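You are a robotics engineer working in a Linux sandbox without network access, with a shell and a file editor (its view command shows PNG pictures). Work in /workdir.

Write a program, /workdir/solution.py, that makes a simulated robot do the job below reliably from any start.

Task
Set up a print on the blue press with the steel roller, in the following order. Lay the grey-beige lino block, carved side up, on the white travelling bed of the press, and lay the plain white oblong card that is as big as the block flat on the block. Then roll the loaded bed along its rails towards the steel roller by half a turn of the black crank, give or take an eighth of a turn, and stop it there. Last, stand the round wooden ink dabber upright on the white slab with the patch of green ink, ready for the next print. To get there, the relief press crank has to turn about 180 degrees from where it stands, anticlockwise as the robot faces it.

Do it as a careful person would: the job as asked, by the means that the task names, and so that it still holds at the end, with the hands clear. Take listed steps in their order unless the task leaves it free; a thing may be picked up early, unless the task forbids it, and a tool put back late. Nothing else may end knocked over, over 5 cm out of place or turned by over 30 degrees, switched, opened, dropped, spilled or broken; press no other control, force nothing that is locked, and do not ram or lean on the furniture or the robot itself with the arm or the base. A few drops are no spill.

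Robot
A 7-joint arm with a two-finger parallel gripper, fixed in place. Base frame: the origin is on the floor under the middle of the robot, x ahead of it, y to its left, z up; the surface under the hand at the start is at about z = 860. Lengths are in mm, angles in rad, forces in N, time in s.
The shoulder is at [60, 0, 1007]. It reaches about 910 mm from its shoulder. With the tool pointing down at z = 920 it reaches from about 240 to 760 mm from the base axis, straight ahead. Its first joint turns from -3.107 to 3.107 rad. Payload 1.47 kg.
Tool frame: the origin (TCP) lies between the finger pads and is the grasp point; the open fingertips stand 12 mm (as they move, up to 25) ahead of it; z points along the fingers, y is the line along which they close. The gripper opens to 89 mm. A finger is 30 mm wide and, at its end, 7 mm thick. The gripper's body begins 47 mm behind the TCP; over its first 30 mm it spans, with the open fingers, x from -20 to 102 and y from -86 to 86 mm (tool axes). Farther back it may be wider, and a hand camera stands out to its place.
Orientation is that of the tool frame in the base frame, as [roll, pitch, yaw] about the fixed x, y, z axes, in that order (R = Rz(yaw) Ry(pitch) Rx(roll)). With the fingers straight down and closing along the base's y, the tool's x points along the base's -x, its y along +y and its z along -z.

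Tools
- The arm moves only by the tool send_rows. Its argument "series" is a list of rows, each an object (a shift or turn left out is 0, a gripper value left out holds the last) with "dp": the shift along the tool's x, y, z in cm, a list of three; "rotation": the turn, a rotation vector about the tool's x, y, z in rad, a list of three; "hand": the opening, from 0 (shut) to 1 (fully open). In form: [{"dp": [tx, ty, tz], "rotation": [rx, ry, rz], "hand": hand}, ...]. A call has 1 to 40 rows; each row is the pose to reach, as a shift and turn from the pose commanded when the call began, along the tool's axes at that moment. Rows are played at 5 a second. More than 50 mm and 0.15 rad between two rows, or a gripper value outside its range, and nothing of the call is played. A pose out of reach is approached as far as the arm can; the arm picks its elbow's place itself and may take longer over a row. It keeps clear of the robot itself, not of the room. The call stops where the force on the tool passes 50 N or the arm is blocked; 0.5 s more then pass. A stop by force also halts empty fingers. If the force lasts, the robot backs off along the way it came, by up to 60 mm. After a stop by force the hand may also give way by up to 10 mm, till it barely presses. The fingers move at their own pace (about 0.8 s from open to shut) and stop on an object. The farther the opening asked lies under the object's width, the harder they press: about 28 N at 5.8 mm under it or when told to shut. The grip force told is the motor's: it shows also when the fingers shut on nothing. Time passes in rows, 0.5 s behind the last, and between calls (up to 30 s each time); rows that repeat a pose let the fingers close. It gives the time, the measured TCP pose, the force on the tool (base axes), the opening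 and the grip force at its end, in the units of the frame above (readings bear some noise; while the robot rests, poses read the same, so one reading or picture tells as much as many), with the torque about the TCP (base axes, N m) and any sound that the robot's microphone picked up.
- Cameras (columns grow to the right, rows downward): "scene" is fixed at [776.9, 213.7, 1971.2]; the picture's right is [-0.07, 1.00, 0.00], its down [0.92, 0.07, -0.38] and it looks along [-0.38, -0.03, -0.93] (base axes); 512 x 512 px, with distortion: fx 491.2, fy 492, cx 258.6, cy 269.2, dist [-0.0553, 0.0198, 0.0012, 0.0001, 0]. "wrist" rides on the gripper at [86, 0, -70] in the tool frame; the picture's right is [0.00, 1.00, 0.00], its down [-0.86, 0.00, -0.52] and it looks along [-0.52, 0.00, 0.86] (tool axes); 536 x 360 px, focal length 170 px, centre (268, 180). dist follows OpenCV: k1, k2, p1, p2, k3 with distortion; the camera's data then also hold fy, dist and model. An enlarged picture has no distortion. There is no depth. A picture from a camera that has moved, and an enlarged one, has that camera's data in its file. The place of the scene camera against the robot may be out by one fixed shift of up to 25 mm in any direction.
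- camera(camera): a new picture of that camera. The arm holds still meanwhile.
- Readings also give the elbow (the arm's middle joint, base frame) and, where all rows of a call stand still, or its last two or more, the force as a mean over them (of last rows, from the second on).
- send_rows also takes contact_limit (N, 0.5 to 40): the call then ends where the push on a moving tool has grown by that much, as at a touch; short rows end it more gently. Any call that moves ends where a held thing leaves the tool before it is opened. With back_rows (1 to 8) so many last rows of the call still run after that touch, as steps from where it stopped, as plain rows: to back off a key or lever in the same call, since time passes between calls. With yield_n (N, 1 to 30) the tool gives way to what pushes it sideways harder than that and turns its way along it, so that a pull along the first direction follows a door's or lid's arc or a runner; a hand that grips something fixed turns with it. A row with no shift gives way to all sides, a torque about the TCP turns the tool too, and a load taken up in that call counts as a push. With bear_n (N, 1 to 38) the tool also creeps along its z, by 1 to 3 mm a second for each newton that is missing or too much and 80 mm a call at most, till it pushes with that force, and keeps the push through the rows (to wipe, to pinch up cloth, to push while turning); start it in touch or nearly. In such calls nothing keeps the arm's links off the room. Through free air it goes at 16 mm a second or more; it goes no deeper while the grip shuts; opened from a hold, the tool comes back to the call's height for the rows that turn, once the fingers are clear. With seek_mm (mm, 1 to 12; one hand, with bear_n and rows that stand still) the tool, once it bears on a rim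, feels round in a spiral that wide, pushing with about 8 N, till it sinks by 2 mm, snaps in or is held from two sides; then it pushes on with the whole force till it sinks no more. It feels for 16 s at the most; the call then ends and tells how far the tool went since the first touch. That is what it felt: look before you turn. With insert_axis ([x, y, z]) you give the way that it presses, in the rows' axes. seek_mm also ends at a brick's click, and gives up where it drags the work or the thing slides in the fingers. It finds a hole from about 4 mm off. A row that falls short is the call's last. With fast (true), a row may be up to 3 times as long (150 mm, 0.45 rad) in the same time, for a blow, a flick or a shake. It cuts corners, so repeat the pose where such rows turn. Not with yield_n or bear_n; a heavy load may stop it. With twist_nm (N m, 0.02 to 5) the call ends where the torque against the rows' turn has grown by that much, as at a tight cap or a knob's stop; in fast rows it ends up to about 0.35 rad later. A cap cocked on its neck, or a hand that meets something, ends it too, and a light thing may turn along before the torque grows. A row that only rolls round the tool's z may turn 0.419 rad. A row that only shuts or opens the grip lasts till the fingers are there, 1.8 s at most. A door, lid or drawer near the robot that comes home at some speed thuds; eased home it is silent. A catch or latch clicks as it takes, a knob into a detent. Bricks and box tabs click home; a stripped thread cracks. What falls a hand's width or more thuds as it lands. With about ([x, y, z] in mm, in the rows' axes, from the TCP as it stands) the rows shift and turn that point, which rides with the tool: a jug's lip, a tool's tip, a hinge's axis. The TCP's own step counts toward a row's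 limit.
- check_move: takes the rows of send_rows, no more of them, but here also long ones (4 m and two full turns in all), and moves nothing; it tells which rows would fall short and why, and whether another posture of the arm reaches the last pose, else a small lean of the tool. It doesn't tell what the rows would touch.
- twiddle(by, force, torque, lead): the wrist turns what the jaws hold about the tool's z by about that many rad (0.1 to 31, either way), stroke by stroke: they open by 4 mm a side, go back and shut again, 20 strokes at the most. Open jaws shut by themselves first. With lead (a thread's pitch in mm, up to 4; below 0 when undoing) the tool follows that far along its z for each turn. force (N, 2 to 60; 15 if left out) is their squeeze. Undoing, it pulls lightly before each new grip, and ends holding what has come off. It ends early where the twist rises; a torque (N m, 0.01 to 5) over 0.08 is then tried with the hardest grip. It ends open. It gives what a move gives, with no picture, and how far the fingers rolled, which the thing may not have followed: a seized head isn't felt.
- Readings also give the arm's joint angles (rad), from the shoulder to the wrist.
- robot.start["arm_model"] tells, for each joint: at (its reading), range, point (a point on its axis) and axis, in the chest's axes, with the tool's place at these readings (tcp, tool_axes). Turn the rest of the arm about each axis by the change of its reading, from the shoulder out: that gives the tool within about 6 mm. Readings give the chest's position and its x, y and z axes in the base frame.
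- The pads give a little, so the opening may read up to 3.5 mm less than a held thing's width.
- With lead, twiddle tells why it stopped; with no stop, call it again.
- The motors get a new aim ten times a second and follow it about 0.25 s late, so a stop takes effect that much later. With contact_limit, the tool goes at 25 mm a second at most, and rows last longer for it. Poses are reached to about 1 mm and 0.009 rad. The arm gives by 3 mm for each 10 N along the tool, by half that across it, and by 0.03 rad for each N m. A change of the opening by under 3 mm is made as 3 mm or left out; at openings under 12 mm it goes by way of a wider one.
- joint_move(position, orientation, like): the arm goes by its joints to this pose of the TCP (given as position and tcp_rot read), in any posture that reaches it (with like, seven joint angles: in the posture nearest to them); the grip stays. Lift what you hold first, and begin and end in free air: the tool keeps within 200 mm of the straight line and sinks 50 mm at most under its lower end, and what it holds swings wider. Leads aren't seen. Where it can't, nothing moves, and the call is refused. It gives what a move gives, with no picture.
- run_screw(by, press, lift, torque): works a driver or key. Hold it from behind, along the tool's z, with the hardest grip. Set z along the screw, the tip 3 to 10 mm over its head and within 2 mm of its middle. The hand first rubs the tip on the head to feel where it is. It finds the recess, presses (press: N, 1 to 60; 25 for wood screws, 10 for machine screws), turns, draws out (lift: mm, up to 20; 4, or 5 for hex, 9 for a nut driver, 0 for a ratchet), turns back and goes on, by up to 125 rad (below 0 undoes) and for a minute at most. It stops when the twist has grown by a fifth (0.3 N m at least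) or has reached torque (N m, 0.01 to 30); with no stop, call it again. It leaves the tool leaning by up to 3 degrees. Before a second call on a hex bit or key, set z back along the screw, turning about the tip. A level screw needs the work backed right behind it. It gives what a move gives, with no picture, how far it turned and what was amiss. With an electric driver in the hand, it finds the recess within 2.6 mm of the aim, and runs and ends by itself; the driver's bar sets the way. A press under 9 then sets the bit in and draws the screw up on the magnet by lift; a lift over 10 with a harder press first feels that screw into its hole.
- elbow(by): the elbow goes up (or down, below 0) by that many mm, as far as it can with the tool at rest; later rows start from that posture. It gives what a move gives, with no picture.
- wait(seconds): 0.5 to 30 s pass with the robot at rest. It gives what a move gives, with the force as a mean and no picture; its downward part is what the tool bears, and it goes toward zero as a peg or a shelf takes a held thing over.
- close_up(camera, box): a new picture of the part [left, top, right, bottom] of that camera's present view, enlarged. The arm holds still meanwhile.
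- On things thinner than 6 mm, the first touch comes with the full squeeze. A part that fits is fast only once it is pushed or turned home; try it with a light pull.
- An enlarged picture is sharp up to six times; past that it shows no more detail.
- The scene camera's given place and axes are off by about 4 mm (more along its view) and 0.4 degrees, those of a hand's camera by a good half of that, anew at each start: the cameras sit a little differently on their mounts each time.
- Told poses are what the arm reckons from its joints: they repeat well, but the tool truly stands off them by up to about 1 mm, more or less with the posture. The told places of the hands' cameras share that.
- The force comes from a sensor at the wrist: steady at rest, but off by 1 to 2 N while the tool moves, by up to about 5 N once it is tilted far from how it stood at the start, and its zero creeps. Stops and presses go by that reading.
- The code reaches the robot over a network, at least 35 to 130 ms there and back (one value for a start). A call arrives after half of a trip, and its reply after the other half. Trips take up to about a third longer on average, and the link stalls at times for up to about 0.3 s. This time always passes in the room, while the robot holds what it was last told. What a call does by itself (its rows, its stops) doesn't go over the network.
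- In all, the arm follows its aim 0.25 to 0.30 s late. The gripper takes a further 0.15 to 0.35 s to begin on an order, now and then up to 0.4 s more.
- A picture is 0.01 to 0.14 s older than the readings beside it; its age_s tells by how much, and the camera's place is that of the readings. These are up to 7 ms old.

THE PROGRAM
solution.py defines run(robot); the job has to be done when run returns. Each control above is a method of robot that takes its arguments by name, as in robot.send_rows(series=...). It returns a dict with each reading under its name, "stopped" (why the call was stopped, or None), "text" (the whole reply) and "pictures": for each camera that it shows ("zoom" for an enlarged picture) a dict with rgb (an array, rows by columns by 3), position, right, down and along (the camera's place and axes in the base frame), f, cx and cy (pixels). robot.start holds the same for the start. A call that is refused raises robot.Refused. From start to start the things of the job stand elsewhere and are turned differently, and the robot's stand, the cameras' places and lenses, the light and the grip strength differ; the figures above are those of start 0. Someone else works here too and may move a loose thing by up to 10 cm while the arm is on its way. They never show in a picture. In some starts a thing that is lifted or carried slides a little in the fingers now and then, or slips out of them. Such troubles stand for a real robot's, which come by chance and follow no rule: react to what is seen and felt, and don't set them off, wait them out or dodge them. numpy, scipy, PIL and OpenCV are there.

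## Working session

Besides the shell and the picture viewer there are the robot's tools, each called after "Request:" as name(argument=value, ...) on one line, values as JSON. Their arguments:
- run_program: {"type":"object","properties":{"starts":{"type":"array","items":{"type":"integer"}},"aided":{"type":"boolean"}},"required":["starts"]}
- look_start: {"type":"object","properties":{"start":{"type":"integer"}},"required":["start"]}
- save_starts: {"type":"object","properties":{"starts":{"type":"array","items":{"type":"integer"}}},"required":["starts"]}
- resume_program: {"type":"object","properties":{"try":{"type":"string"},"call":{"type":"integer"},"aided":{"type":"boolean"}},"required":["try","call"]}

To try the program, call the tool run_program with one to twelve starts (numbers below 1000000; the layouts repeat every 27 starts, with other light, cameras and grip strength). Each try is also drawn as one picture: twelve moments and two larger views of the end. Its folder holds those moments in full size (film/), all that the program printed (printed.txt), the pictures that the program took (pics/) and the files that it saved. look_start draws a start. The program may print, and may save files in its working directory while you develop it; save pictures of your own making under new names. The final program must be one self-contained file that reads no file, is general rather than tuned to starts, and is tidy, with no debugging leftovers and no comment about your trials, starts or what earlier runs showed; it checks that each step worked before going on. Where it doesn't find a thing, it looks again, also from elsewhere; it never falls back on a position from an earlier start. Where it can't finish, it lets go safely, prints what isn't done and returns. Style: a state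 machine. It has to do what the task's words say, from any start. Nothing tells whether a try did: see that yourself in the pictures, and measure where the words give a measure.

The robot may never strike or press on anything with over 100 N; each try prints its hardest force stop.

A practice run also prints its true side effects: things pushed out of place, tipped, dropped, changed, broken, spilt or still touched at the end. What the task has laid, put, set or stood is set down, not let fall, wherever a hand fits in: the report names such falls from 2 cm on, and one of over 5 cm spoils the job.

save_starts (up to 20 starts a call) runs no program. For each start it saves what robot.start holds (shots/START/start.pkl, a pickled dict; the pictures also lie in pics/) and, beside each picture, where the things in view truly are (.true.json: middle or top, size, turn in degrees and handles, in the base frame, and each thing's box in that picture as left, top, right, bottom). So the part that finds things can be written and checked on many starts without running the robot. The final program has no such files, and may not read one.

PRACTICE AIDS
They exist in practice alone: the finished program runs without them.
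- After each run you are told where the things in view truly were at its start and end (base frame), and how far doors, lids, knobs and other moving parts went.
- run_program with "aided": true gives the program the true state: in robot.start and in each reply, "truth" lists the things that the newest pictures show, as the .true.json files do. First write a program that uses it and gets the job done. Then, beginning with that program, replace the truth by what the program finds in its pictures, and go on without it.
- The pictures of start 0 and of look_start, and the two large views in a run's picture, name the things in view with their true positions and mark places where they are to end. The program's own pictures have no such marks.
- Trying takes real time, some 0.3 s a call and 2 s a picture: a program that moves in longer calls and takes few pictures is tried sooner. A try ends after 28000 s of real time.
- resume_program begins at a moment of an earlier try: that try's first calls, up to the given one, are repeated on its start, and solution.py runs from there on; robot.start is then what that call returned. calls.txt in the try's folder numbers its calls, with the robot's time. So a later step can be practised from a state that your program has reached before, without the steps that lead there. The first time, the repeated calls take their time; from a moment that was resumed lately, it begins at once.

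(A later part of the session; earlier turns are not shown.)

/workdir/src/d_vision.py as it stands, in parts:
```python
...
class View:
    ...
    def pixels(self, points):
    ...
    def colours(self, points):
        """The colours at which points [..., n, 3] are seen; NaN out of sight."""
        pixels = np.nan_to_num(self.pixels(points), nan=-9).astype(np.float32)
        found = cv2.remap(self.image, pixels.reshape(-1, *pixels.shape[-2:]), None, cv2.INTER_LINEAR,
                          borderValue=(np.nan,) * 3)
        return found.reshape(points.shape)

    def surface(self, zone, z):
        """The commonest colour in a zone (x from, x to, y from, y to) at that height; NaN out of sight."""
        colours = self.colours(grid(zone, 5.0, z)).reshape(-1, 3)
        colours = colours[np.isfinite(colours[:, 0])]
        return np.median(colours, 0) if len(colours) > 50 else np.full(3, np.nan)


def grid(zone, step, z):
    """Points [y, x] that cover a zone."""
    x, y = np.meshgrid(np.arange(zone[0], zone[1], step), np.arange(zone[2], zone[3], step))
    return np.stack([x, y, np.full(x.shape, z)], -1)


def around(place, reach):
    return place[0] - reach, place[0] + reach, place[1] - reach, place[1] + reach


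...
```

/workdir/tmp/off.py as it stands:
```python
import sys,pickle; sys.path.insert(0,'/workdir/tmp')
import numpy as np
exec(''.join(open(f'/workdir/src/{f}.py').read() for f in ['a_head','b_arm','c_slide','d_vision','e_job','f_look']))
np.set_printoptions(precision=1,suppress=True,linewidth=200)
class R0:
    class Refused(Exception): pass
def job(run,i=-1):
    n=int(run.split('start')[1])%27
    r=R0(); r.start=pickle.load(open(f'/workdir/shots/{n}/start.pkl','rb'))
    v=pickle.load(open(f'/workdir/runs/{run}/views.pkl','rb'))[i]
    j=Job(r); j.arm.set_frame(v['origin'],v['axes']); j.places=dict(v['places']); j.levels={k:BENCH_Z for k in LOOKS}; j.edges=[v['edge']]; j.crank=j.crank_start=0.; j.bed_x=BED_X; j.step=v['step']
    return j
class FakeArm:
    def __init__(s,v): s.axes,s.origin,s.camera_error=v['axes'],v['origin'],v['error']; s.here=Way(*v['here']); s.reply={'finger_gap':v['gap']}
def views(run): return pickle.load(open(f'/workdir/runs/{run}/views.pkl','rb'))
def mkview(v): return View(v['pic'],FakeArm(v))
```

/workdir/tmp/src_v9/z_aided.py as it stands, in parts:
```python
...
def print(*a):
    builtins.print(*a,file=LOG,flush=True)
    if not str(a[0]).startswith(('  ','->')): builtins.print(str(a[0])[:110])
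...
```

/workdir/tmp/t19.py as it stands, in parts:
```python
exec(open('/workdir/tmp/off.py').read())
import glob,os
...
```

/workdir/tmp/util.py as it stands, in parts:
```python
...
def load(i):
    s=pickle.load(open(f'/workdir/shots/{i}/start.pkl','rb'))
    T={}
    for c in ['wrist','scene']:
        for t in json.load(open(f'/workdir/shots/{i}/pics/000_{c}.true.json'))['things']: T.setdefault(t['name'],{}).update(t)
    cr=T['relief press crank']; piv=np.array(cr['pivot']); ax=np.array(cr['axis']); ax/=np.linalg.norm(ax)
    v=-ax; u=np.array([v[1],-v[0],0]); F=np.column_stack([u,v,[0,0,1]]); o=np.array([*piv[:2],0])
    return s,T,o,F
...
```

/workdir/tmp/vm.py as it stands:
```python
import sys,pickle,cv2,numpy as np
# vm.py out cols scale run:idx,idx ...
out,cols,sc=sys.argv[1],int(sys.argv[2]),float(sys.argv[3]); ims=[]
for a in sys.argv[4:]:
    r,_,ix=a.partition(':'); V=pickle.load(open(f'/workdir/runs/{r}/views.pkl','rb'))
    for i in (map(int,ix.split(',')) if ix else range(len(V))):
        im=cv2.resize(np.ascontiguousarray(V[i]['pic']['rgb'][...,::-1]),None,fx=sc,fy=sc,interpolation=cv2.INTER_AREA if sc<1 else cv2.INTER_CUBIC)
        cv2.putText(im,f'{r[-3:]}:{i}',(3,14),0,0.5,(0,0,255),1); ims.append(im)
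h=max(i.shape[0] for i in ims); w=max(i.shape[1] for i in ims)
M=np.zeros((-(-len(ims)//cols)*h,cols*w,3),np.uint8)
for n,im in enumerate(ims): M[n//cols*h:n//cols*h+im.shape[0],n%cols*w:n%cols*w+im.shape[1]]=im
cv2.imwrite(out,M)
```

Request:
run_program(starts=[5016,5020,5021,5022,5023,5024,5025,5026,5027,5028,5029,5030])

```text
start 5016: the program ran to its end; ended at 304 s after 171 calls; force stops 0; side effects: none; picture: runs/072_start5016/film.png
truly, at the start (base frame, mm): lino block middle [535.0, 33.0, 863.0], turned -131.0 degrees; relief press bed top top [613.0, 334.0, 946.0], turned -45.0 degrees; printing card middle [431.0, 106.0, 860.0], turned -44.0 degrees; relief press crank middle [722.0, 213.0, 984.0], turned to 0.0 degrees (shut 0.0, open 667.0); ink dabber middle [419.0, 380.0, 907.0], turned -107.0 degrees; ink slab middle [783.0, -149.0, 864.0], turned -70.0 degrees
truly, at the end (base frame, mm): lino block middle [672.0, 274.0, 949.0], turned 134.0 degrees; relief press bed top top [675.0, 272.0, 946.0], turned -45.0 degrees; printing card middle [673.0, 272.0, 953.0], turned -48.0 degrees; relief press crank middle [722.0, 213.0, 976.0], turned to 179.1 degrees (shut 0.0, open 667.0); ink dabber middle [782.0, -149.0, 915.0], turned 106.0 degrees; ink slab middle [783.0, -149.0, 864.0], turned -70.0 degrees; cosmos blossom middle [848.0, -325.0, 862.0], turned 45.0 degrees
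truly, parts that move: relief press crank turns from 0 (shut) to 667 (open) degrees: 0 at the start, 0 to 179.1 on the way, 179.1 at the end; relief press bed slides from 0 (shut) to 326 (open) mm: 0 at the start, 0 to 87.5 on the way, 87.5 at the end; lino drawer slides from 0 (shut) to 416 (open) mm: 0 at the start, 0 to 0 on the way, 0 at the end; tenth drying rack leaf turns from 0 (shut) to 40 (open) degrees: -0 at the start, -0 to -0 on the way, -0 at the end; ninth drying rack leaf turns from 0 (shut) to 40 (open) degrees: -0 at the start, -0 to -0 on the way, -0 at the end; eighth drying rack leaf turns from 0 (shut) to 40 (open) degrees: -0 at the start, -0 to -0 on the way, -0 at the end; card drawer slides from 0 (shut) to 416 (open) mm: 0 at the start, 0 to 0 on the way, 0 at the end; flower press platen slides from 0 (shut) to 33 (open) mm: 0 at the start, 0 to 0 on the way, 0 at the end
Done: the block and the card lie on the bed, the crank is turned and the dabber stands on the ink.
{'slide_0': 2}

start 5020: the program ran to its end; ended at 335 s after 191 calls; force stops 0; side effects: none; picture: runs/072_start5020/film.png
truly, at the start (base frame, mm): lino block middle [414.0, -292.0, 863.0], turned -105.0 degrees; relief press bed top top [620.0, -97.0, 946.0], turned -90.0 degrees; printing card middle [330.0, -130.0, 860.0], turned -89.0 degrees; relief press crank middle [612.0, -260.0, 984.0], turned to 0.0 degrees (shut 0.0, open 667.0); ink dabber middle [383.0, 6.0, 907.0], turned 138.0 degrees; ink slab middle [329.0, -498.0, 864.0], turned -63.0 degrees; tenth drying rack leaf middle [643.0, 330.0, 1065.0], turned to -0.0 degrees (shut 0.0, open 40.0); poster painting middle [620.0, 330.0, 984.0], its own corners [[508.0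, 449.0, 984.0], [533.0, 191.0, 983.0], [732.0, 211.0, 984.0], [707.0, 469.0, 983.0]], 100% lying open; ninth drying rack leaf middle [643.0, 330.0, 980.0], turned to -0.0 degrees (shut 0.0, open 40.0); relief press bed middle [620.0, -97.0, 940.0], slid to 0.0 (shut 0.0, open 326.0)
truly, at the end (base frame, mm): lino block middle [622.0, -181.0, 949.0], turned -91.0 degrees; relief press bed top top [620.0, -185.0, 946.0], turned -90.0 degrees; printing card middle [621.0, -182.0, 953.0], turned -91.0 degrees; relief press crank middle [612.0, -260.0, 976.0], turned to 179.1 degrees (shut 0.0, open 667.0); ink dabber middle [330.0, -497.0, 915.0], turned 127.0 degrees; ink slab middle [329.0, -498.0, 864.0], turned -63.0 degrees; cosmos blossom middle [320.0, -730.0, 862.0], turned 0.0 degrees; flower press screw middle [480.0, -790.0, 1033.0], turned to 0.0 degrees (shut 0.0, open 1440.0); flower press platen middle [480.0, -790.0, 926.0], slid to 0.0 (shut 0.0, open 33.0)
truly, parts that move: relief press crank turns from 0 (shut) to 667 (open) degrees: 0 at the start, 0 to 179.1 on the way, 179.1 at the end; tenth drying rack leaf turns from 0 (shut) to 40 (open) degrees: -0 at the start, -0 to -0 on the way, -0 at the end; ninth drying rack leaf turns from 0 (shut) to 40 (open) degrees: -0 at the start, -0 to -0 on the way, -0 at the end; relief press bed slides from 0 (shut) to 326 (open) mm: 0 at the start, 0 to 87.6 on the way, 87.6 at the end; lino drawer slides from 0 (shut) to 416 (open) mm: 0 at the start, 0 to 0 on the way, 0 at the end; eighth drying rack leaf turns from 0 (shut) to 40 (open) degrees: -0 at the start, -0 to -0 on the way, -0 at the end; seventh drying rack leaf turns from 0 (shut) to 40 (open) degrees: -0 at the start, -0 to -0 on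 the way, -0 at the end; card drawer slides from 0 (shut) to 416 (open) mm: 0 at the start, 0 to 0 on the way, 0 at the end
Done: the block and the card lie on the bed, the crank is turned and the dabber stands on the ink.
{'slide_0': 2, 'slide_1': 2}

start 5021: the program ran to its end; ended at 342 s after 204 calls; force stops 0; side effects: none; picture: runs/072_start5021/film.png
truly, at the start (base frame, mm): lino block middle [464.0, -13.0, 863.0], turned -93.0 degrees; relief press bed top top [670.0, 253.0, 946.0], turned -90.0 degrees; printing card middle [380.0, 220.0, 860.0], turned -89.0 degrees; relief press crank middle [662.0, 90.0, 984.0], turned to 0.0 degrees (shut 0.0, open 667.0); ink dabber middle [494.0, 403.0, 907.0], turned -121.0 degrees; ink slab middle [374.0, -215.0, 864.0], turned -135.0 degrees
truly, at the end (base frame, mm): lino block middle [670.0, 160.0, 949.0], turned -91.0 degrees; relief press bed top top [670.0, 165.0, 946.0], turned -90.0 degrees; printing card middle [668.0, 159.0, 953.0], turned -89.0 degrees; relief press crank middle [662.0, 90.0, 976.0], turned to 180.8 degrees (shut 0.0, open 667.0); ink dabber middle [374.0, -214.0, 915.0], turned -175.0 degrees; ink slab middle [374.0, -215.0, 864.0], turned -135.0 degrees; cosmos blossom middle [370.0, -380.0, 862.0], turned 0.0 degrees; flower press screw middle [530.0, -440.0, 1033.0], turned to 0.0 degrees (shut 0.0, open 1440.0); cosmos blossom middle [370.0, -450.0, 862.0], turned 0.0 degrees; flower press platen middle [530.0, -440.0, 926.0], slid to 0.0 (shut 0.0, open 33.0)
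truly, parts that move: relief press crank turns from 0 (shut) to 667 (open) degrees: 0 at the start, 0 to 180.8 on the way, 180.8 at the end; relief press bed slides from 0 (shut) to 326 (open) mm: 0 at the start, 0 to 88.4 on the way, 88.4 at the end; ninth drying rack leaf turns from 0 (shut) to 40 (open) degrees: -0 at the start, -0 to -0 on the way, -0 at the end; tenth drying rack leaf turns from 0 (shut) to 40 (open) degrees: -0 at the start, -0 to -0 on the way, -0 at the end; flower press screw turns from 0 (shut) to 1440 (open) degrees: 0 at the start, 0 to 0 on the way, 0 at the end; flower press platen slides from 0 (shut) to 33 (open) mm: 0 at the start, 0 to 0 on the way, 0 at the end; lino drawer slides from 0 (shut) to 416 (open) mm: 0 at the start, 0 to 0 on the way, 0 at the end; card drawer slides from 0 (shut) to 416 (open) mm: 0 at the start, 0 to 0 on the way, 0 at the end
Done: the block and the card lie on the bed, the crank is turned and the dabber stands on the ink.
{'slide_0': 3, 'slide_1': 2}

start 5022: the program ran to its end; ended at 373 s after 220 calls; force stops 0; side effects: none; picture: runs/072_start5022/film.png
truly, at the start (base frame, mm): lino block middle [487.0, 217.0, 863.0], turned 33.0 degrees; relief press bed top top [507.0, 511.0, 946.0], turned -45.0 degrees; printing card middle [325.0, 283.0, 860.0], turned -44.0 degrees; relief press crank middle [616.0, 390.0, 984.0], turned to 0.0 degrees (shut 0.0, open 667.0); ink dabber middle [414.0, 393.0, 907.0], turned -84.0 degrees; ink slab middle [682.0, -55.0, 864.0], turned 156.0 degrees; relief press bed middle [507.0, 511.0, 940.0], slid to 0.0 (shut 0.0, open 326.0)
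truly, at the end (base frame, mm): lino block middle [567.0, 453.0, 949.0], turned -46.0 degrees; relief press bed top top [569.0, 449.0, 946.0], turned -45.0 degrees; printing card middle [567.0, 451.0, 953.0], turned -47.0 degrees; relief press crank middle [616.0, 390.0, 976.0], turned to 178.4 degrees (shut 0.0, open 667.0); ink dabber middle [681.0, -56.0, 915.0], turned -91.0 degrees; ink slab middle [682.0, -55.0, 864.0], turned 156.0 degrees; flower press screw middle [898.0, -78.0, 1033.0], turned to 0.0 degrees (shut 0.0, open 1440.0); cosmos blossom middle [742.0, -149.0, 862.0], turned 45.0 degrees; cosmos blossom middle [792.0, -198.0, 862.0], turned 45.0 degrees; flower press platen middle [898.0, -78.0, 926.0], slid to 0.0 (shut 0.0, open 33.0)
truly, parts that move: relief press crank turns from 0 (shut) to 667 (open) degrees: 0 at the start, 0 to 178.4 on the way, 178.4 at the end; relief press bed slides from 0 (shut) to 326 (open) mm: 0 at the start, 0 to 87.2 on the way, 87.2 at the end; lino drawer slides from 0 (shut) to 416 (open) mm: 0 at the start, 0 to 0 on the way, 0 at the end; tenth drying rack leaf turns from 0 (shut) to 40 (open) degrees: -0 at the start, -0 to -0 on the way, -0 at the end; ninth drying rack leaf turns from 0 (shut) to 40 (open) degrees: -0 at the start, -0 to -0 on the way, -0 at the end; card drawer slides from 0 (shut) to 416 (open) mm: 0 at the start, 0 to 0 on the way, 0 at the end; flower press platen slides from 0 (shut) to 33 (open) mm: 0 at the start, 0 to 0 on the way, 0 at the end; flower press screw turns from 0 (shut) to 1440 (open) degrees: 0 at the start, 0 to 0 on the way, 0 at the end
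Done: the block and the card lie on the bed, the crank is turned and the dabber stands on the ink.
{'slide_0': 2, 'lay_sh0': 2, 'slide_1': 3}

start 5023: the program ran to its end; ended at 461 s after 254 calls; force stops 0; side effects: none; picture: runs/072_start5023/film.png
truly, at the start (base frame, mm): lino block middle [624.0, 25.0, 863.0], turned 135.0 degrees; relief press bed top top [684.0, 334.0, 946.0], turned -45.0 degrees; printing card middle [502.0, 106.0, 860.0], turned -44.0 degrees; relief press crank middle [793.0, 213.0, 984.0], turned to 0.0 degrees (shut 0.0, open 667.0); ink dabber middle [414.0, 303.0, 907.0], turned 174.0 degrees; ink slab middle [795.0, -68.0, 864.0], turned 9.0 degrees; tenth drying rack leaf middle [399.0, 653.0, 1065.0], turned to -0.0 degrees (shut 0.0, open 40.0); poster painting middle [382.0, 636.0, 984.0], its own corners [[218.0, 641.0, 984.0], [419.0, 477.0, 983.0], [546.0, 631.0, 984.0], [345.0, 796.0, 983.0]], 100% lying open; ninth drying rack leaf middle [399.0, 653.0, 980.0], turned to -0.0 degrees (shut 0.0, open 40.0)
truly, at the end (base frame, mm): lino block middle [743.0, 276.0, 949.0], turned 134.0 degrees; relief press bed top top [746.0, 272.0, 946.0], turned -45.0 degrees; printing card middle [740.0, 279.0, 953.0], turned -46.0 degrees; relief press crank middle [793.0, 213.0, 976.0], turned to 180.1 degrees (shut 0.0, open 667.0); ink dabber middle [789.0, -58.0, 915.0], turned 131.0 degrees; ink slab middle [795.0, -68.0, 864.0], turned 9.0 degrees
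truly, parts that move: relief press crank turns from 0 (shut) to 667 (open) degrees: 0 at the start, 0 to 180.1 on the way, 180.1 at the end; tenth drying rack leaf turns from 0 (shut) to 40 (open) degrees: -0 at the start, -0 to -0 on the way, -0 at the end; ninth drying rack leaf turns from 0 (shut) to 40 (open) degrees: -0 at the start, -0 to -0 on the way, -0 at the end; relief press bed slides from 0 (shut) to 326 (open) mm: 0 at the start, 0 to 88 on the way, 88 at the end; lino drawer slides from 0 (shut) to 416 (open) mm: 0 at the start, 0 to 0 on the way, 0 at the end; eighth drying rack leaf turns from 0 (shut) to 40 (open) degrees: -0 at the start, -0 to -0 on the way, -0 at the end; seventh drying rack leaf turns from 0 (shut) to 40 (open) degrees: -0 at the start, -0 to -0 on the way, -0 at the end; flower press platen slides from 0 (shut) to 33 (open) mm: 0 at the start, 0 to 0 on the way, 0 at the end
Done: the block and the card lie on the bed, the crank is turned and the dabber stands on the ink.
{'slide_0': 6, 'slide_1': 2}

start 5024: the program ran to its end; ended at 604 s after 362 calls; force stops 0; side effects: ink dabber tipped; picture: runs/072_start5024/film.png
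truly, at the start (base frame, mm): lino block middle [638.0, 38.0, 863.0], turned 39.0 degrees; relief press bed top top [684.0, 405.0, 946.0], turned -45.0 degrees; printing card middle [502.0, 177.0, 860.0], turned -44.0 degrees; relief press crank middle [793.0, 284.0, 984.0], turned to 0.0 degrees (shut 0.0, open 667.0); ink dabber middle [432.0, 285.0, 907.0], turned 158.0 degrees; ink slab middle [817.0, -177.0, 864.0], turned 12.0 degrees
truly, at the end (base frame, mm): relief press bed top top [746.0, 343.0, 946.0], turned -45.0 degrees; printing card middle [748.0, 351.0, 953.0], turned -46.0 degrees; relief press crank middle [793.0, 284.0, 976.0], turned to 179.9 degrees (shut 0.0, open 667.0); ink dabber middle [617.0, -14.0, 878.0], turned 180.0 degrees; ink slab middle [817.0, -177.0, 864.0], turned 12.0 degrees; relief press bed middle [746.0, 343.0, 940.0], slid to 87.9 (shut 0.0, open 326.0)
truly, parts that move: relief press crank turns from 0 (shut) to 667 (open) degrees: 0 at the start, 0 to 179.9 on the way, 179.9 at the end; relief press bed slides from 0 (shut) to 326 (open) mm: 0 at the start, 0 to 87.9 on the way, 87.9 at the end; tenth drying rack leaf turns from 0 (shut) to 40 (open) degrees: -0 at the start, -0 to -0 on the way, -0 at the end; ninth drying rack leaf turns from 0 (shut) to 40 (open) degrees: -0 at the start, -0 to -0 on the way, -0 at the end; eighth drying rack leaf turns from 0 (shut) to 40 (open) degrees: -0 at the start, -0 to -0 on the way, -0 at the end; flower press platen slides from 0 (shut) to 33 (open) mm: 0 at the start, 0 to 0 on the way, 0 at the end; flower press screw turns from 0 (shut) to 1440 (open) degrees: 0 at the start, 0 to 0 on the way, 0 at the end; lino drawer slides from 0 (shut) to 416 (open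) mm: 0 at the start, 0 to 0 on the way, 0 at the end
lay_sheet: stopped in row 13: the held thing left the tool; the commanded pose is now the measured one
move_dabber: stopped in row 18: the held thing left the tool; the commanded pose is now the measured one
Not finished (too many tries): the dabber does not stand on the slab.
{'slide_0': 3, 'lay_sh0': 3, 'slide_1': 2, 'move_d3': 6}

start 5025: the program ran to its end; ended at 380 s after 217 calls; force stops 0; side effects: none; picture: runs/072_start5025/film.png
truly, at the start (base frame, mm): lino block middle [446.0, -394.0, 863.0], turned 148.0 degrees; relief press bed top top [670.0, -197.0, 946.0], turned -90.0 degrees; printing card middle [380.0, -230.0, 860.0], turned -89.0 degrees; relief press crank middle [662.0, -360.0, 984.0], turned to 0.0 degrees (shut 0.0, open 667.0); ink dabber middle [477.0, -217.0, 907.0], turned -49.0 degrees; ink slab middle [493.0, -684.0, 864.0], turned -88.0 degrees; tenth drying rack leaf middle [693.0, 230.0, 1065.0], turned to -0.0 degrees (shut 0.0, open 40.0)
truly, at the end (base frame, mm): lino block middle [671.0, -277.0, 949.0], turned 90.0 degrees; relief press bed top top [670.0, -284.0, 946.0], turned -90.0 degrees; printing card middle [671.0, -278.0, 953.0], turned -90.0 degrees; relief press crank middle [662.0, -360.0, 976.0], turned to 177.5 degrees (shut 0.0, open 667.0); ink dabber middle [492.0, -685.0, 915.0], turned -56.0 degrees; ink slab middle [493.0, -684.0, 864.0], turned -88.0 degrees; cosmos blossom middle [370.0, -830.0, 862.0], turned 0.0 degrees
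truly, parts that move: relief press crank turns from 0 (shut) to 667 (open) degrees: 0 at the start, 0 to 177.5 on the way, 177.5 at the end; tenth drying rack leaf turns from 0 (shut) to 40 (open) degrees: -0 at the start, -0 to -0 on the way, -0 at the end; relief press bed slides from 0 (shut) to 326 (open) mm: 0 at the start, 0 to 86.8 on the way, 86.8 at the end; lino drawer slides from 0 (shut) to 416 (open) mm: 0 at the start, 0 to 0 on the way, 0 at the end; ninth drying rack leaf turns from 0 (shut) to 40 (open) degrees: -0 at the start, -0 to -0 on the way, -0 at the end; eighth drying rack leaf turns from 0 (shut) to 40 (open) degrees: -0 at the start, -0 to -0 on the way, -0 at the end; card drawer slides from 0 (shut) to 416 (open) mm: 0 at the start, 0 to 0 on the way, 0 at the end; flower press platen slides from 0 (shut) to 33 (open) mm: 0 at the start, 0 to 0 on the way, 0 at the end
Done: the block and the card lie on the bed, the crank is turned and the dabber stands on the ink.
{'slide_0': 3, 'slide_1': 3}

start 5026: the program ran to its end; ended at 391 s after 236 calls; force stops 0; side effects: none; picture: runs/072_start5026/film.png
truly, at the start (base frame, mm): lino block middle [356.0, 360.0, 863.0], turned -93.0 degrees; relief press bed top top [197.0, 620.0, 946.0], turned 0.0 degrees; printing card middle [230.0, 330.0, 860.0], turned 1.0 degrees; relief press crank middle [360.0, 612.0, 984.0], turned to 0.0 degrees (shut 0.0, open 667.0); ink dabber middle [136.0, 464.0, 907.0], turned -116.0 degrees; ink slab middle [584.0, 386.0, 864.0], turned 179.0 degrees; relief press bed middle [197.0, 620.0, 940.0], slid to 0.0 (shut 0.0, open 326.0)
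truly, at the end (base frame, mm): lino block middle [275.0, 621.0, 949.0], turned -175.0 degrees; relief press bed top top [285.0, 620.0, 946.0], turned 0.0 degrees; printing card middle [275.0, 619.0, 953.0], turned 5.0 degrees; relief press crank middle [360.0, 612.0, 976.0], turned to 180.3 degrees (shut 0.0, open 667.0); ink dabber middle [584.0, 387.0, 915.0], turned -118.0 degrees; ink slab middle [584.0, 386.0, 864.0], turned 179.0 degrees; cosmos blossom middle [830.0, 320.0, 862.0], turned 90.0 degrees
truly, parts that move: relief press crank turns from 0 (shut) to 667 (open) degrees: 0 at the start, 0 to 180.3 on the way, 180.3 at the end; relief press bed slides from 0 (shut) to 326 (open) mm: 0 at the start, 0 to 88.1 on the way, 88.1 at the end; tenth drying rack leaf turns from 0 (shut) to 40 (open) degrees: -0 at the start, -0 to -0 on the way, -0 at the end; ninth drying rack leaf turns from 0 (shut) to 40 (open) degrees: -0 at the start, -0 to -0 on the way, -0 at the end; eighth drying rack leaf turns from 0 (shut) to 40 (open) degrees: -0 at the start, -0 to -0 on the way, -0 at the end; lino drawer slides from 0 (shut) to 416 (open) mm: 0 at the start, 0 to 0 on the way, 0 at the end; flower press screw turns from 0 (shut) to 1440 (open) degrees: 0 at the start, 0 to 0 on the way, 0 at the end; flower press platen slides from 0 (shut) to 33 (open) mm: 0 at the start, 0 to 0 on the way, 0 at the end
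lay_sheet: stopped in row 31: the held thing left the tool; the commanded pose is now the measured one
Done: the block and the card lie on the bed, the crank is turned and the dabber stands on the ink.
{'square1': 2}

start 5027: the program ran to its end; ended at 478 s after 304 calls; force stops 0; side effects: ink dabber tipped; picture: runs/072_start5027/film.png
truly, at the start (base frame, mm): lino block middle [514.0, -303.0, 863.0], turned -45.0 degrees; relief press bed top top [720.0, 3.0, 946.0], turned -90.0 degrees; printing card middle [430.0, -30.0, 860.0], turned -89.0 degrees; relief press crank middle [712.0, -160.0, 984.0], turned to 0.0 degrees (shut 0.0, open 667.0); ink dabber middle [574.0, 151.0, 907.0], turned -163.0 degrees; ink slab middle [476.0, -507.0, 864.0], turned -151.0 degrees
truly, at the end (base frame, mm): lino block middle [719.0, -75.0, 949.0], turned -84.0 degrees; relief press bed top top [720.0, -84.0, 946.0], turned -90.0 degrees; printing card middle [719.0, -77.0, 953.0], turned -84.0 degrees; relief press crank middle [712.0, -160.0, 976.0], turned to 179.0 degrees (shut 0.0, open 667.0); ink dabber middle [379.0, -303.0, 878.0], turned 97.0 degrees; ink slab middle [476.0, -507.0, 864.0], turned -151.0 degrees; cosmos blossom middle [420.0, -630.0, 862.0], turned 0.0 degrees; flower press screw middle [580.0, -690.0, 1033.0], turned to 0.0 degrees (shut 0.0, open 1440.0)
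truly, parts that move: relief press crank turns from 0 (shut) to 667 (open) degrees: 0 at the start, 0 to 179 on the way, 179 at the end; relief press bed slides from 0 (shut) to 326 (open) mm: 0 at the start, 0 to 87.5 on the way, 87.5 at the end; tenth drying rack leaf turns from 0 (shut) to 40 (open) degrees: -0 at the start, -0 to -0 on the way, -0 at the end; ninth drying rack leaf turns from 0 (shut) to 40 (open) degrees: -0 at the start, -0 to -0 on the way, -0 at the end; eighth drying rack leaf turns from 0 (shut) to 40 (open) degrees: -0 at the start, -0 to -0 on the way, -0 at the end; flower press screw turns from 0 (shut) to 1440 (open) degrees: 0 at the start, 0 to 0 on the way, 0 at the end; flower press platen slides from 0 (shut) to 33 (open) mm: 0 at the start, 0 to 0 on the way, 0 at the end; lino drawer slides from 0 (shut) to 416 (open) mm: 0 at the start, 0 to 0 on the way, 0 at the end
move_dabber: stopped in row 27: the held thing left the tool; the commanded pose is now the measured one
Not finished (too many tries): the dabber does not stand on the slab.
{'slide_1': 3, 'move_d3': 6}

start 5028: the program ran to its end; ended at 302 s after 174 calls; force stops 0; side effects: none; picture: runs/072_start5028/film.png
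truly, at the start (base frame, mm): lino block middle [467.0, -45.0, 863.0], turned 25.0 degrees; relief press bed top top [578.0, 299.0, 946.0], turned -45.0 degrees; printing card middle [396.0, 71.0, 860.0], turned -44.0 degrees; relief press crank middle [687.0, 178.0, 984.0], turned to 0.0 degrees (shut 0.0, open 667.0); ink dabber middle [392.0, 244.0, 907.0], turned -81.0 degrees; ink slab middle [780.0, -207.0, 864.0], turned 71.0 degrees; ink pot middle [626.0, 428.0, 1447.0], turned -31.0 degrees; ink pot middle [676.0, 380.0, 1447.0], turned -27.0 degrees; relief press bed middle [578.0, 299.0, 940.0], slid to 0.0 (shut 0.0, open 326.0); ink pot middle [725.0, 329.0, 1447.0], turned -56.0 degrees
truly, at the end (base frame, mm): lino block middle [635.0, 243.0, 949.0], turned -46.0 degrees; relief press bed top top [638.0, 238.0, 946.0], turned -45.0 degrees; printing card middle [634.0, 244.0, 953.0], turned -46.0 degrees; relief press crank middle [687.0, 178.0, 976.0], turned to 175.7 degrees (shut 0.0, open 667.0); ink dabber middle [781.0, -208.0, 915.0], turned -94.0 degrees; ink slab middle [780.0, -207.0, 864.0], turned 71.0 degrees; cosmos blossom middle [813.0, -361.0, 862.0], turned 45.0 degrees; flower press screw middle [969.0, -290.0, 1033.0], turned to 0.0 degrees (shut 0.0, open 1440.0)
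truly, parts that move: relief press crank turns from 0 (shut) to 667 (open) degrees: 0 at the start, 0 to 175.7 on the way, 175.7 at the end; relief press bed slides from 0 (shut) to 326 (open) mm: 0 at the start, 0 to 85.9 on the way, 85.9 at the end; lino drawer slides from 0 (shut) to 416 (open) mm: 0 at the start, 0 to 0 on the way, 0 at the end; tenth drying rack leaf turns from 0 (shut) to 40 (open) degrees: -0 at the start, -0 to -0 on the way, -0 at the end; ninth drying rack leaf turns from 0 (shut) to 40 (open) degrees: -0 at the start, -0 to -0 on the way, -0 at the end; eighth drying rack leaf turns from 0 (shut) to 40 (open) degrees: -0 at the start, -0 to -0 on the way, -0 at the end; card drawer slides from 0 (shut) to 416 (open) mm: 0 at the start, 0 to 0 on the way, 0 at the end; flower press platen slides from 0 (shut) to 33 (open) mm: 0 at the start, 0 to 0 on the way, 0 at the end
Done: the block and the card lie on the bed, the crank is turned and the dabber stands on the ink.
{'slide_0': 2}

start 5029: the program ran to its end; ended at 284 s after 158 calls; force stops 0; side effects: none; picture: runs/072_start5029/film.png
truly, at the start (base frame, mm): lino block middle [457.0, -66.0, 863.0], turned -49.0 degrees; relief press bed top top [578.0, 299.0, 946.0], turned -45.0 degrees; printing card middle [396.0, 71.0, 860.0], turned -44.0 degrees; relief press crank middle [687.0, 178.0, 984.0], turned to 0.0 degrees (shut 0.0, open 667.0); ink dabber middle [373.0, 269.0, 907.0], turned -50.0 degrees; ink slab middle [759.0, -140.0, 864.0], turned -130.0 degrees
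truly, at the end (base frame, mm): lino block middle [637.0, 243.0, 949.0], turned -45.0 degrees; relief press bed top top [639.0, 238.0, 946.0], turned -45.0 degrees; printing card middle [638.0, 242.0, 953.0], turned -46.0 degrees; relief press crank middle [687.0, 178.0, 976.0], turned to 176.5 degrees (shut 0.0, open 667.0); ink dabber middle [759.0, -139.0, 915.0], turned -57.0 degrees; ink slab middle [759.0, -140.0, 864.0], turned -130.0 degrees; cosmos blossom middle [813.0, -361.0, 862.0], turned 45.0 degrees; flower press screw middle [969.0, -290.0, 1033.0], turned to 0.0 degrees (shut 0.0, open 1440.0)
truly, parts that move: relief press crank turns from 0 (shut) to 667 (open) degrees: 0 at the start, 0 to 176.5 on the way, 176.5 at the end; relief press bed slides from 0 (shut) to 326 (open) mm: 0 at the start, 0 to 86.3 on the way, 86.2 at the end; lino drawer slides from 0 (shut) to 416 (open) mm: 0 at the start, 0 to 0 on the way, 0 at the end; tenth drying rack leaf turns from 0 (shut) to 40 (open) degrees: -0 at the start, -0 to -0 on the way, -0 at the end; ninth drying rack leaf turns from 0 (shut) to 40 (open) degrees: -0 at the start, -0 to -0 on the way, -0 at the end; eighth drying rack leaf turns from 0 (shut) to 40 (open) degrees: -0 at the start, -0 to -0 on the way, -0 at the end; card drawer slides from 0 (shut) to 416 (open) mm: 0 at the start, 0 to 0 on the way, 0 at the end; seventh drying rack leaf turns from 0 (shut) to 40 (open) degrees: -0 at the start, -0 to -0 on the way, -0 at the end
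Done: the block and the card lie on the bed, the crank is turned and the dabber stands on the ink.
{}

start 5030: the program ran to its end; ended at 314 s after 173 calls; force stops 0; side effects: none; picture: runs/072_start5030/film.png
truly, at the start (base frame, mm): lino block middle [652.0, 54.0, 863.0], turned -16.0 degrees; relief press bed top top [684.0, 405.0, 946.0], turned -45.0 degrees; printing card middle [502.0, 177.0, 860.0], turned -44.0 degrees; relief press crank middle [793.0, 284.0, 984.0], turned to 0.0 degrees (shut 0.0, open 667.0); ink dabber middle [374.0, 241.0, 907.0], turned -81.0 degrees; ink slab middle [850.0, -75.0, 864.0], turned 82.0 degrees
truly, at the end (base frame, mm): lino block middle [742.0, 347.0, 949.0], turned -46.0 degrees; relief press bed top top [746.0, 343.0, 946.0], turned -45.0 degrees; printing card middle [745.0, 349.0, 953.0], turned -47.0 degrees; relief press crank middle [793.0, 284.0, 976.0], turned to 178.6 degrees (shut 0.0, open 667.0); ink dabber middle [852.0, -76.0, 915.0], turned -85.0 degrees; ink slab middle [850.0, -75.0, 864.0], turned 82.0 degrees
truly, parts that move: relief press crank turns from 0 (shut) to 667 (open) degrees: 0 at the start, 0 to 178.6 on the way, 178.6 at the end; relief press bed slides from 0 (shut) to 326 (open) mm: 0 at the start, 0 to 87.3 on the way, 87.3 at the end; lino drawer slides from 0 (shut) to 416 (open) mm: 0 at the start, 0 to 0 on the way, 0 at the end; tenth drying rack leaf turns from 0 (shut) to 40 (open) degrees: -0 at the start, -0 to -0 on the way, -0 at the end; ninth drying rack leaf turns from 0 (shut) to 40 (open) degrees: -0 at the start, -0 to -0 on the way, -0 at the end; card drawer slides from 0 (shut) to 416 (open) mm: 0 at the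 start, 0 to 0 on the way, 0 at the end; eighth drying rack leaf turns from 0 (shut) to 40 (open) degrees: -0 at the start, -0 to -0 on the way, -0 at the end; seventh drying rack leaf turns from 0 (shut) to 40 (open) degrees: -0 at the start, -0 to -0 on the way, -0 at the end
Done: the block and the card lie on the bed, the crank is turned and the dabber stands on the ink.
{'slide_1': 2}
```

```bash
cd /workdir; for r in 072_start5024 072_start5027; do grep -A12 -m1 "> move_dabber" runs/$r/log.txt | cut -c1-170; python - <<E
import pickle
V=pickle.load(open('/workdir/runs/$r/views.pkl','rb'))
print([(i,v['calls'][1][:4]+'/'+v['calls'][2][:10]) for i,v in enumerate(V) if v['step']==3][:14])
E
grep -n camera runs/$r/calls.txt | tail -32 | head -12 | awk '{printf "%s %s; ",$1,$2}'; echo; done; grep -A9 -m1 "> move_dabber" runs/072_start5023/log.txt | cut -c1-170
```

```text
-> move_dabber (step 3, t=376)
   approach None/42 q [ 0.5 -0.4  0.   2.   0.1  1.3 -0.3]
   approach 6/42 q [ 0.7 -0.3  0.1  2.3 -0.5  0.8  1.2]
   grip 0 25.5 21.3
   move t=392 [ 102.3 -294.7  940.8] err [-114.8   12.5  -25.2] f [0.9 0.8 0.5] gap 0.0 stopped in row 18: the held thing left the tool; the command
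move_dabber: stopped in row 18: the held thing left the tool; the commanded pose is now the measured one
   grip 44 44.0 0.1
-> find_dabber (step 3, t=399)
  bench True slab [ 341.3 -318.7   56.8] z860 edge -379.0 up True
  bench True dabber [  50. -311.    0.] z860 edge -379.0 up True
  dabber [  50. -311.    0.] z860
-> move_dabber (step 3, t=437)
   approach None/42 q [-0.   0.   0.   1.6  0.1  1.3 -0.3]
[(34, 'look/locate_on_'), (35, 'look/locate_on_'), (36, 'has_/move_dabbe'), (37, 'look/locate_on_'), (38, 'look/locate_dab'), (39, 'look/locate_dab'), (40, 'look/locate_on_'), (41, 'look/locate_on_'), (42, 'look/locate_on_'), (43, 'has_/move_dabbe'), (44, 'look/locate_on_'), (45, 'look/locate_dab'), (46, 'look/locate_dab'), (47, 'look/locate_on_')]
184:184 324.1; 190:190 329.7; 205:205 363.0; 209:209 367.9; 214:214 375.7; 219:219 383.5; 229:229 404.6; 234:234 412.0; 239:239 419.0; 244:244 424.9; 248:248 429.3; 253:253 436.9; 
-> move_dabber (step 3, t=285)
   approach 38/42 q [0.2 0.  0.  1.9 0.2 1.  2.3]
   grip 0 26.8 25.9
   move t=303 [ 198.5 -240.   938.6] err [-23.9  -1.1 -27.4] f [ 0.1 -0.5  0.1] gap 0.0 stopped in row 27: the held thing left the tool; the command
move_dabber: stopped in row 27: the held thing left the tool; the commanded pose is now the measured one
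   grip 44 43.9 0.1
-> find_dabber (step 3, t=310)
  bench True slab [ 347.5 -242.2  -61. ] z860 edge -377.5 up True
  bench True dabber [ 143.  -285.5    0. ] z860 edge -377.5 up True
  dabber [ 143.  -285.5    0. ] z860
-> move_dabber (step 3, t=334)
   approach 11/42 q [-0.7 -0.2 -0.   2.1  0.1  1.  -0.5]
  MOVED dabber [ 143.  -285.5    0. ] z860
[(26, 'look/locate_on_'), (27, 'look/locate_on_'), (28, 'has_/move_dabbe'), (29, 'look/locate_on_'), (30, 'look/locate_dab'), (31, 'look/locate_dab'), (32, 'look/locate_on_'), (33, 'has_/move_dabbe'), (34, 'look/locate_on_'), (35, 'look/locate_dab'), (36, 'look/locate_dab'), (37, 'look/locate_on_'), (38, 'has_/move_dabbe'), (39, 'look/locate_on_')]
117:117 198.1; 123:123 207.5; 135:135 238.6; 141:141 243.7; 156:156 272.6; 160:160 278.2; 165:165 285.2; 170:170 293.0; 180:180 317.1; 185:185 322.5; 190:190 328.3; 195:195 334.6; 
-> move_dabber (step 3, t=414)
   approach 9/42 q [ 0.7 -0.2  0.1  2.2 -0.   1.   0.2]
   grip 0 26.6 22.0
   feel True 7.8
   grip 60 60.5 0.0
-> find_dabber (step 3, t=444)
  bench True slab [ 199.1 -207.2   54.4] z860 edge -378.1 up True
  dabber [ 189.1 -202.2    0. ] z868
-> finish (step 4, t=458)
Done: the block and the card lie on the bed, the crank is turned and the dabber stands on the ink.
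```

```bash
cd /workdir; python tmp/vm.py tmp/o.png 3 0.8 072_start5024:40,42,43 072_start5027:29,32,33; python - <<'E'
import json,glob
t=json.load(open(glob.glob('/workdir/shots/5/pics/*scene*.true.json')[0])); t=t if isinstance(t,list) else next(v for v in t.values() if isinstance(v,list))
print([x for x in t if 'dabber' in x['name']])
E
```

```text
[{'name': 'ink dabber', 'centre': [574.0, 151.0, 907.0], 'size': [46.0, 46.0, 95.0], 'yaw': -163.0, 'tilt': 0, 'foot_top_z': [860.0, 955.0], 'box': [322, 377, 343, 397]}]
```

View /workdir/tmp/o.png

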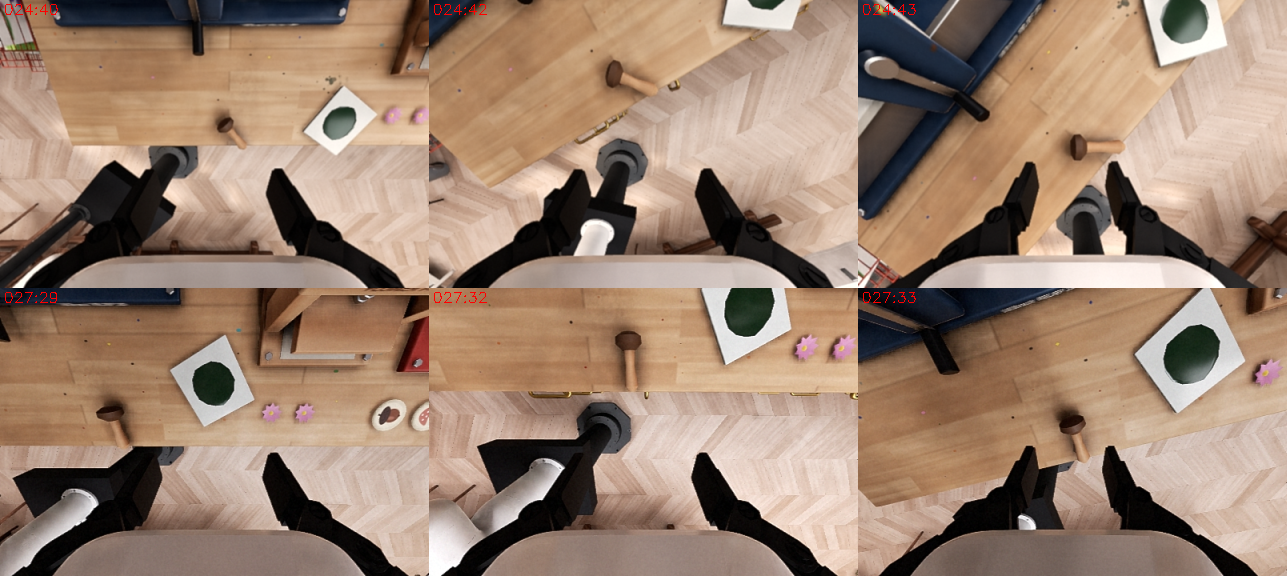

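```bash
cd /workdir; rm -rf tmp/src_v9; cp -r src tmp/src_v9; cat > tmp/t20.py <<'E'
exec(open('/workdir/tmp/off.py').read())
tiles=[]
for run,idx,c in (('072_start5024',(42,43),(617,-14)),('072_start5027',(32,33),(379,-303))):
    V=views(run)
    for i in idx:
        w=V[i]; v=mkview(w); m=w['axes'].T@(np.array([*c,878.])-w['origin']); print(m,v.eye)
        g=grid(around(m,75),.5,878)[::-1]; px=np.nan_to_num(v.pixels(g),nan=-9).astype(np.float32)
        im=cv2.remap(w['pic']['rgb'],px,None,cv2.INTER_CUBIC); col=np.nan_to_num(v.colours(g)-v.surface((-350,430,-350,-125),860))
        for k in range(0,300,20): im[k,::4]=255; im[::4,k]=255
        f=lambda a: np.repeat(np.clip(a*255,0,255).astype(np.uint8)[...,None],3,2)
        tiles.append(np.vstack([im,f(.5+col[...,1]/.8)]))
cv2.imwrite('/workdir/tmp/o.png',np.hstack(tiles)[...,::-1])
E
python tmp/t20.py
```

```text
[  84.3 -342.7  878. ] [  80.6 -382.2 1148.6]
[  84.3 -342.7  878. ] [  64.1 -301.3 1110.7]
[ 143.  -338.7  878. ] [ 169.9 -368.1 1152. ]
[ 143.  -338.7  878. ] [ 160.7 -232.6 1103.7]
```

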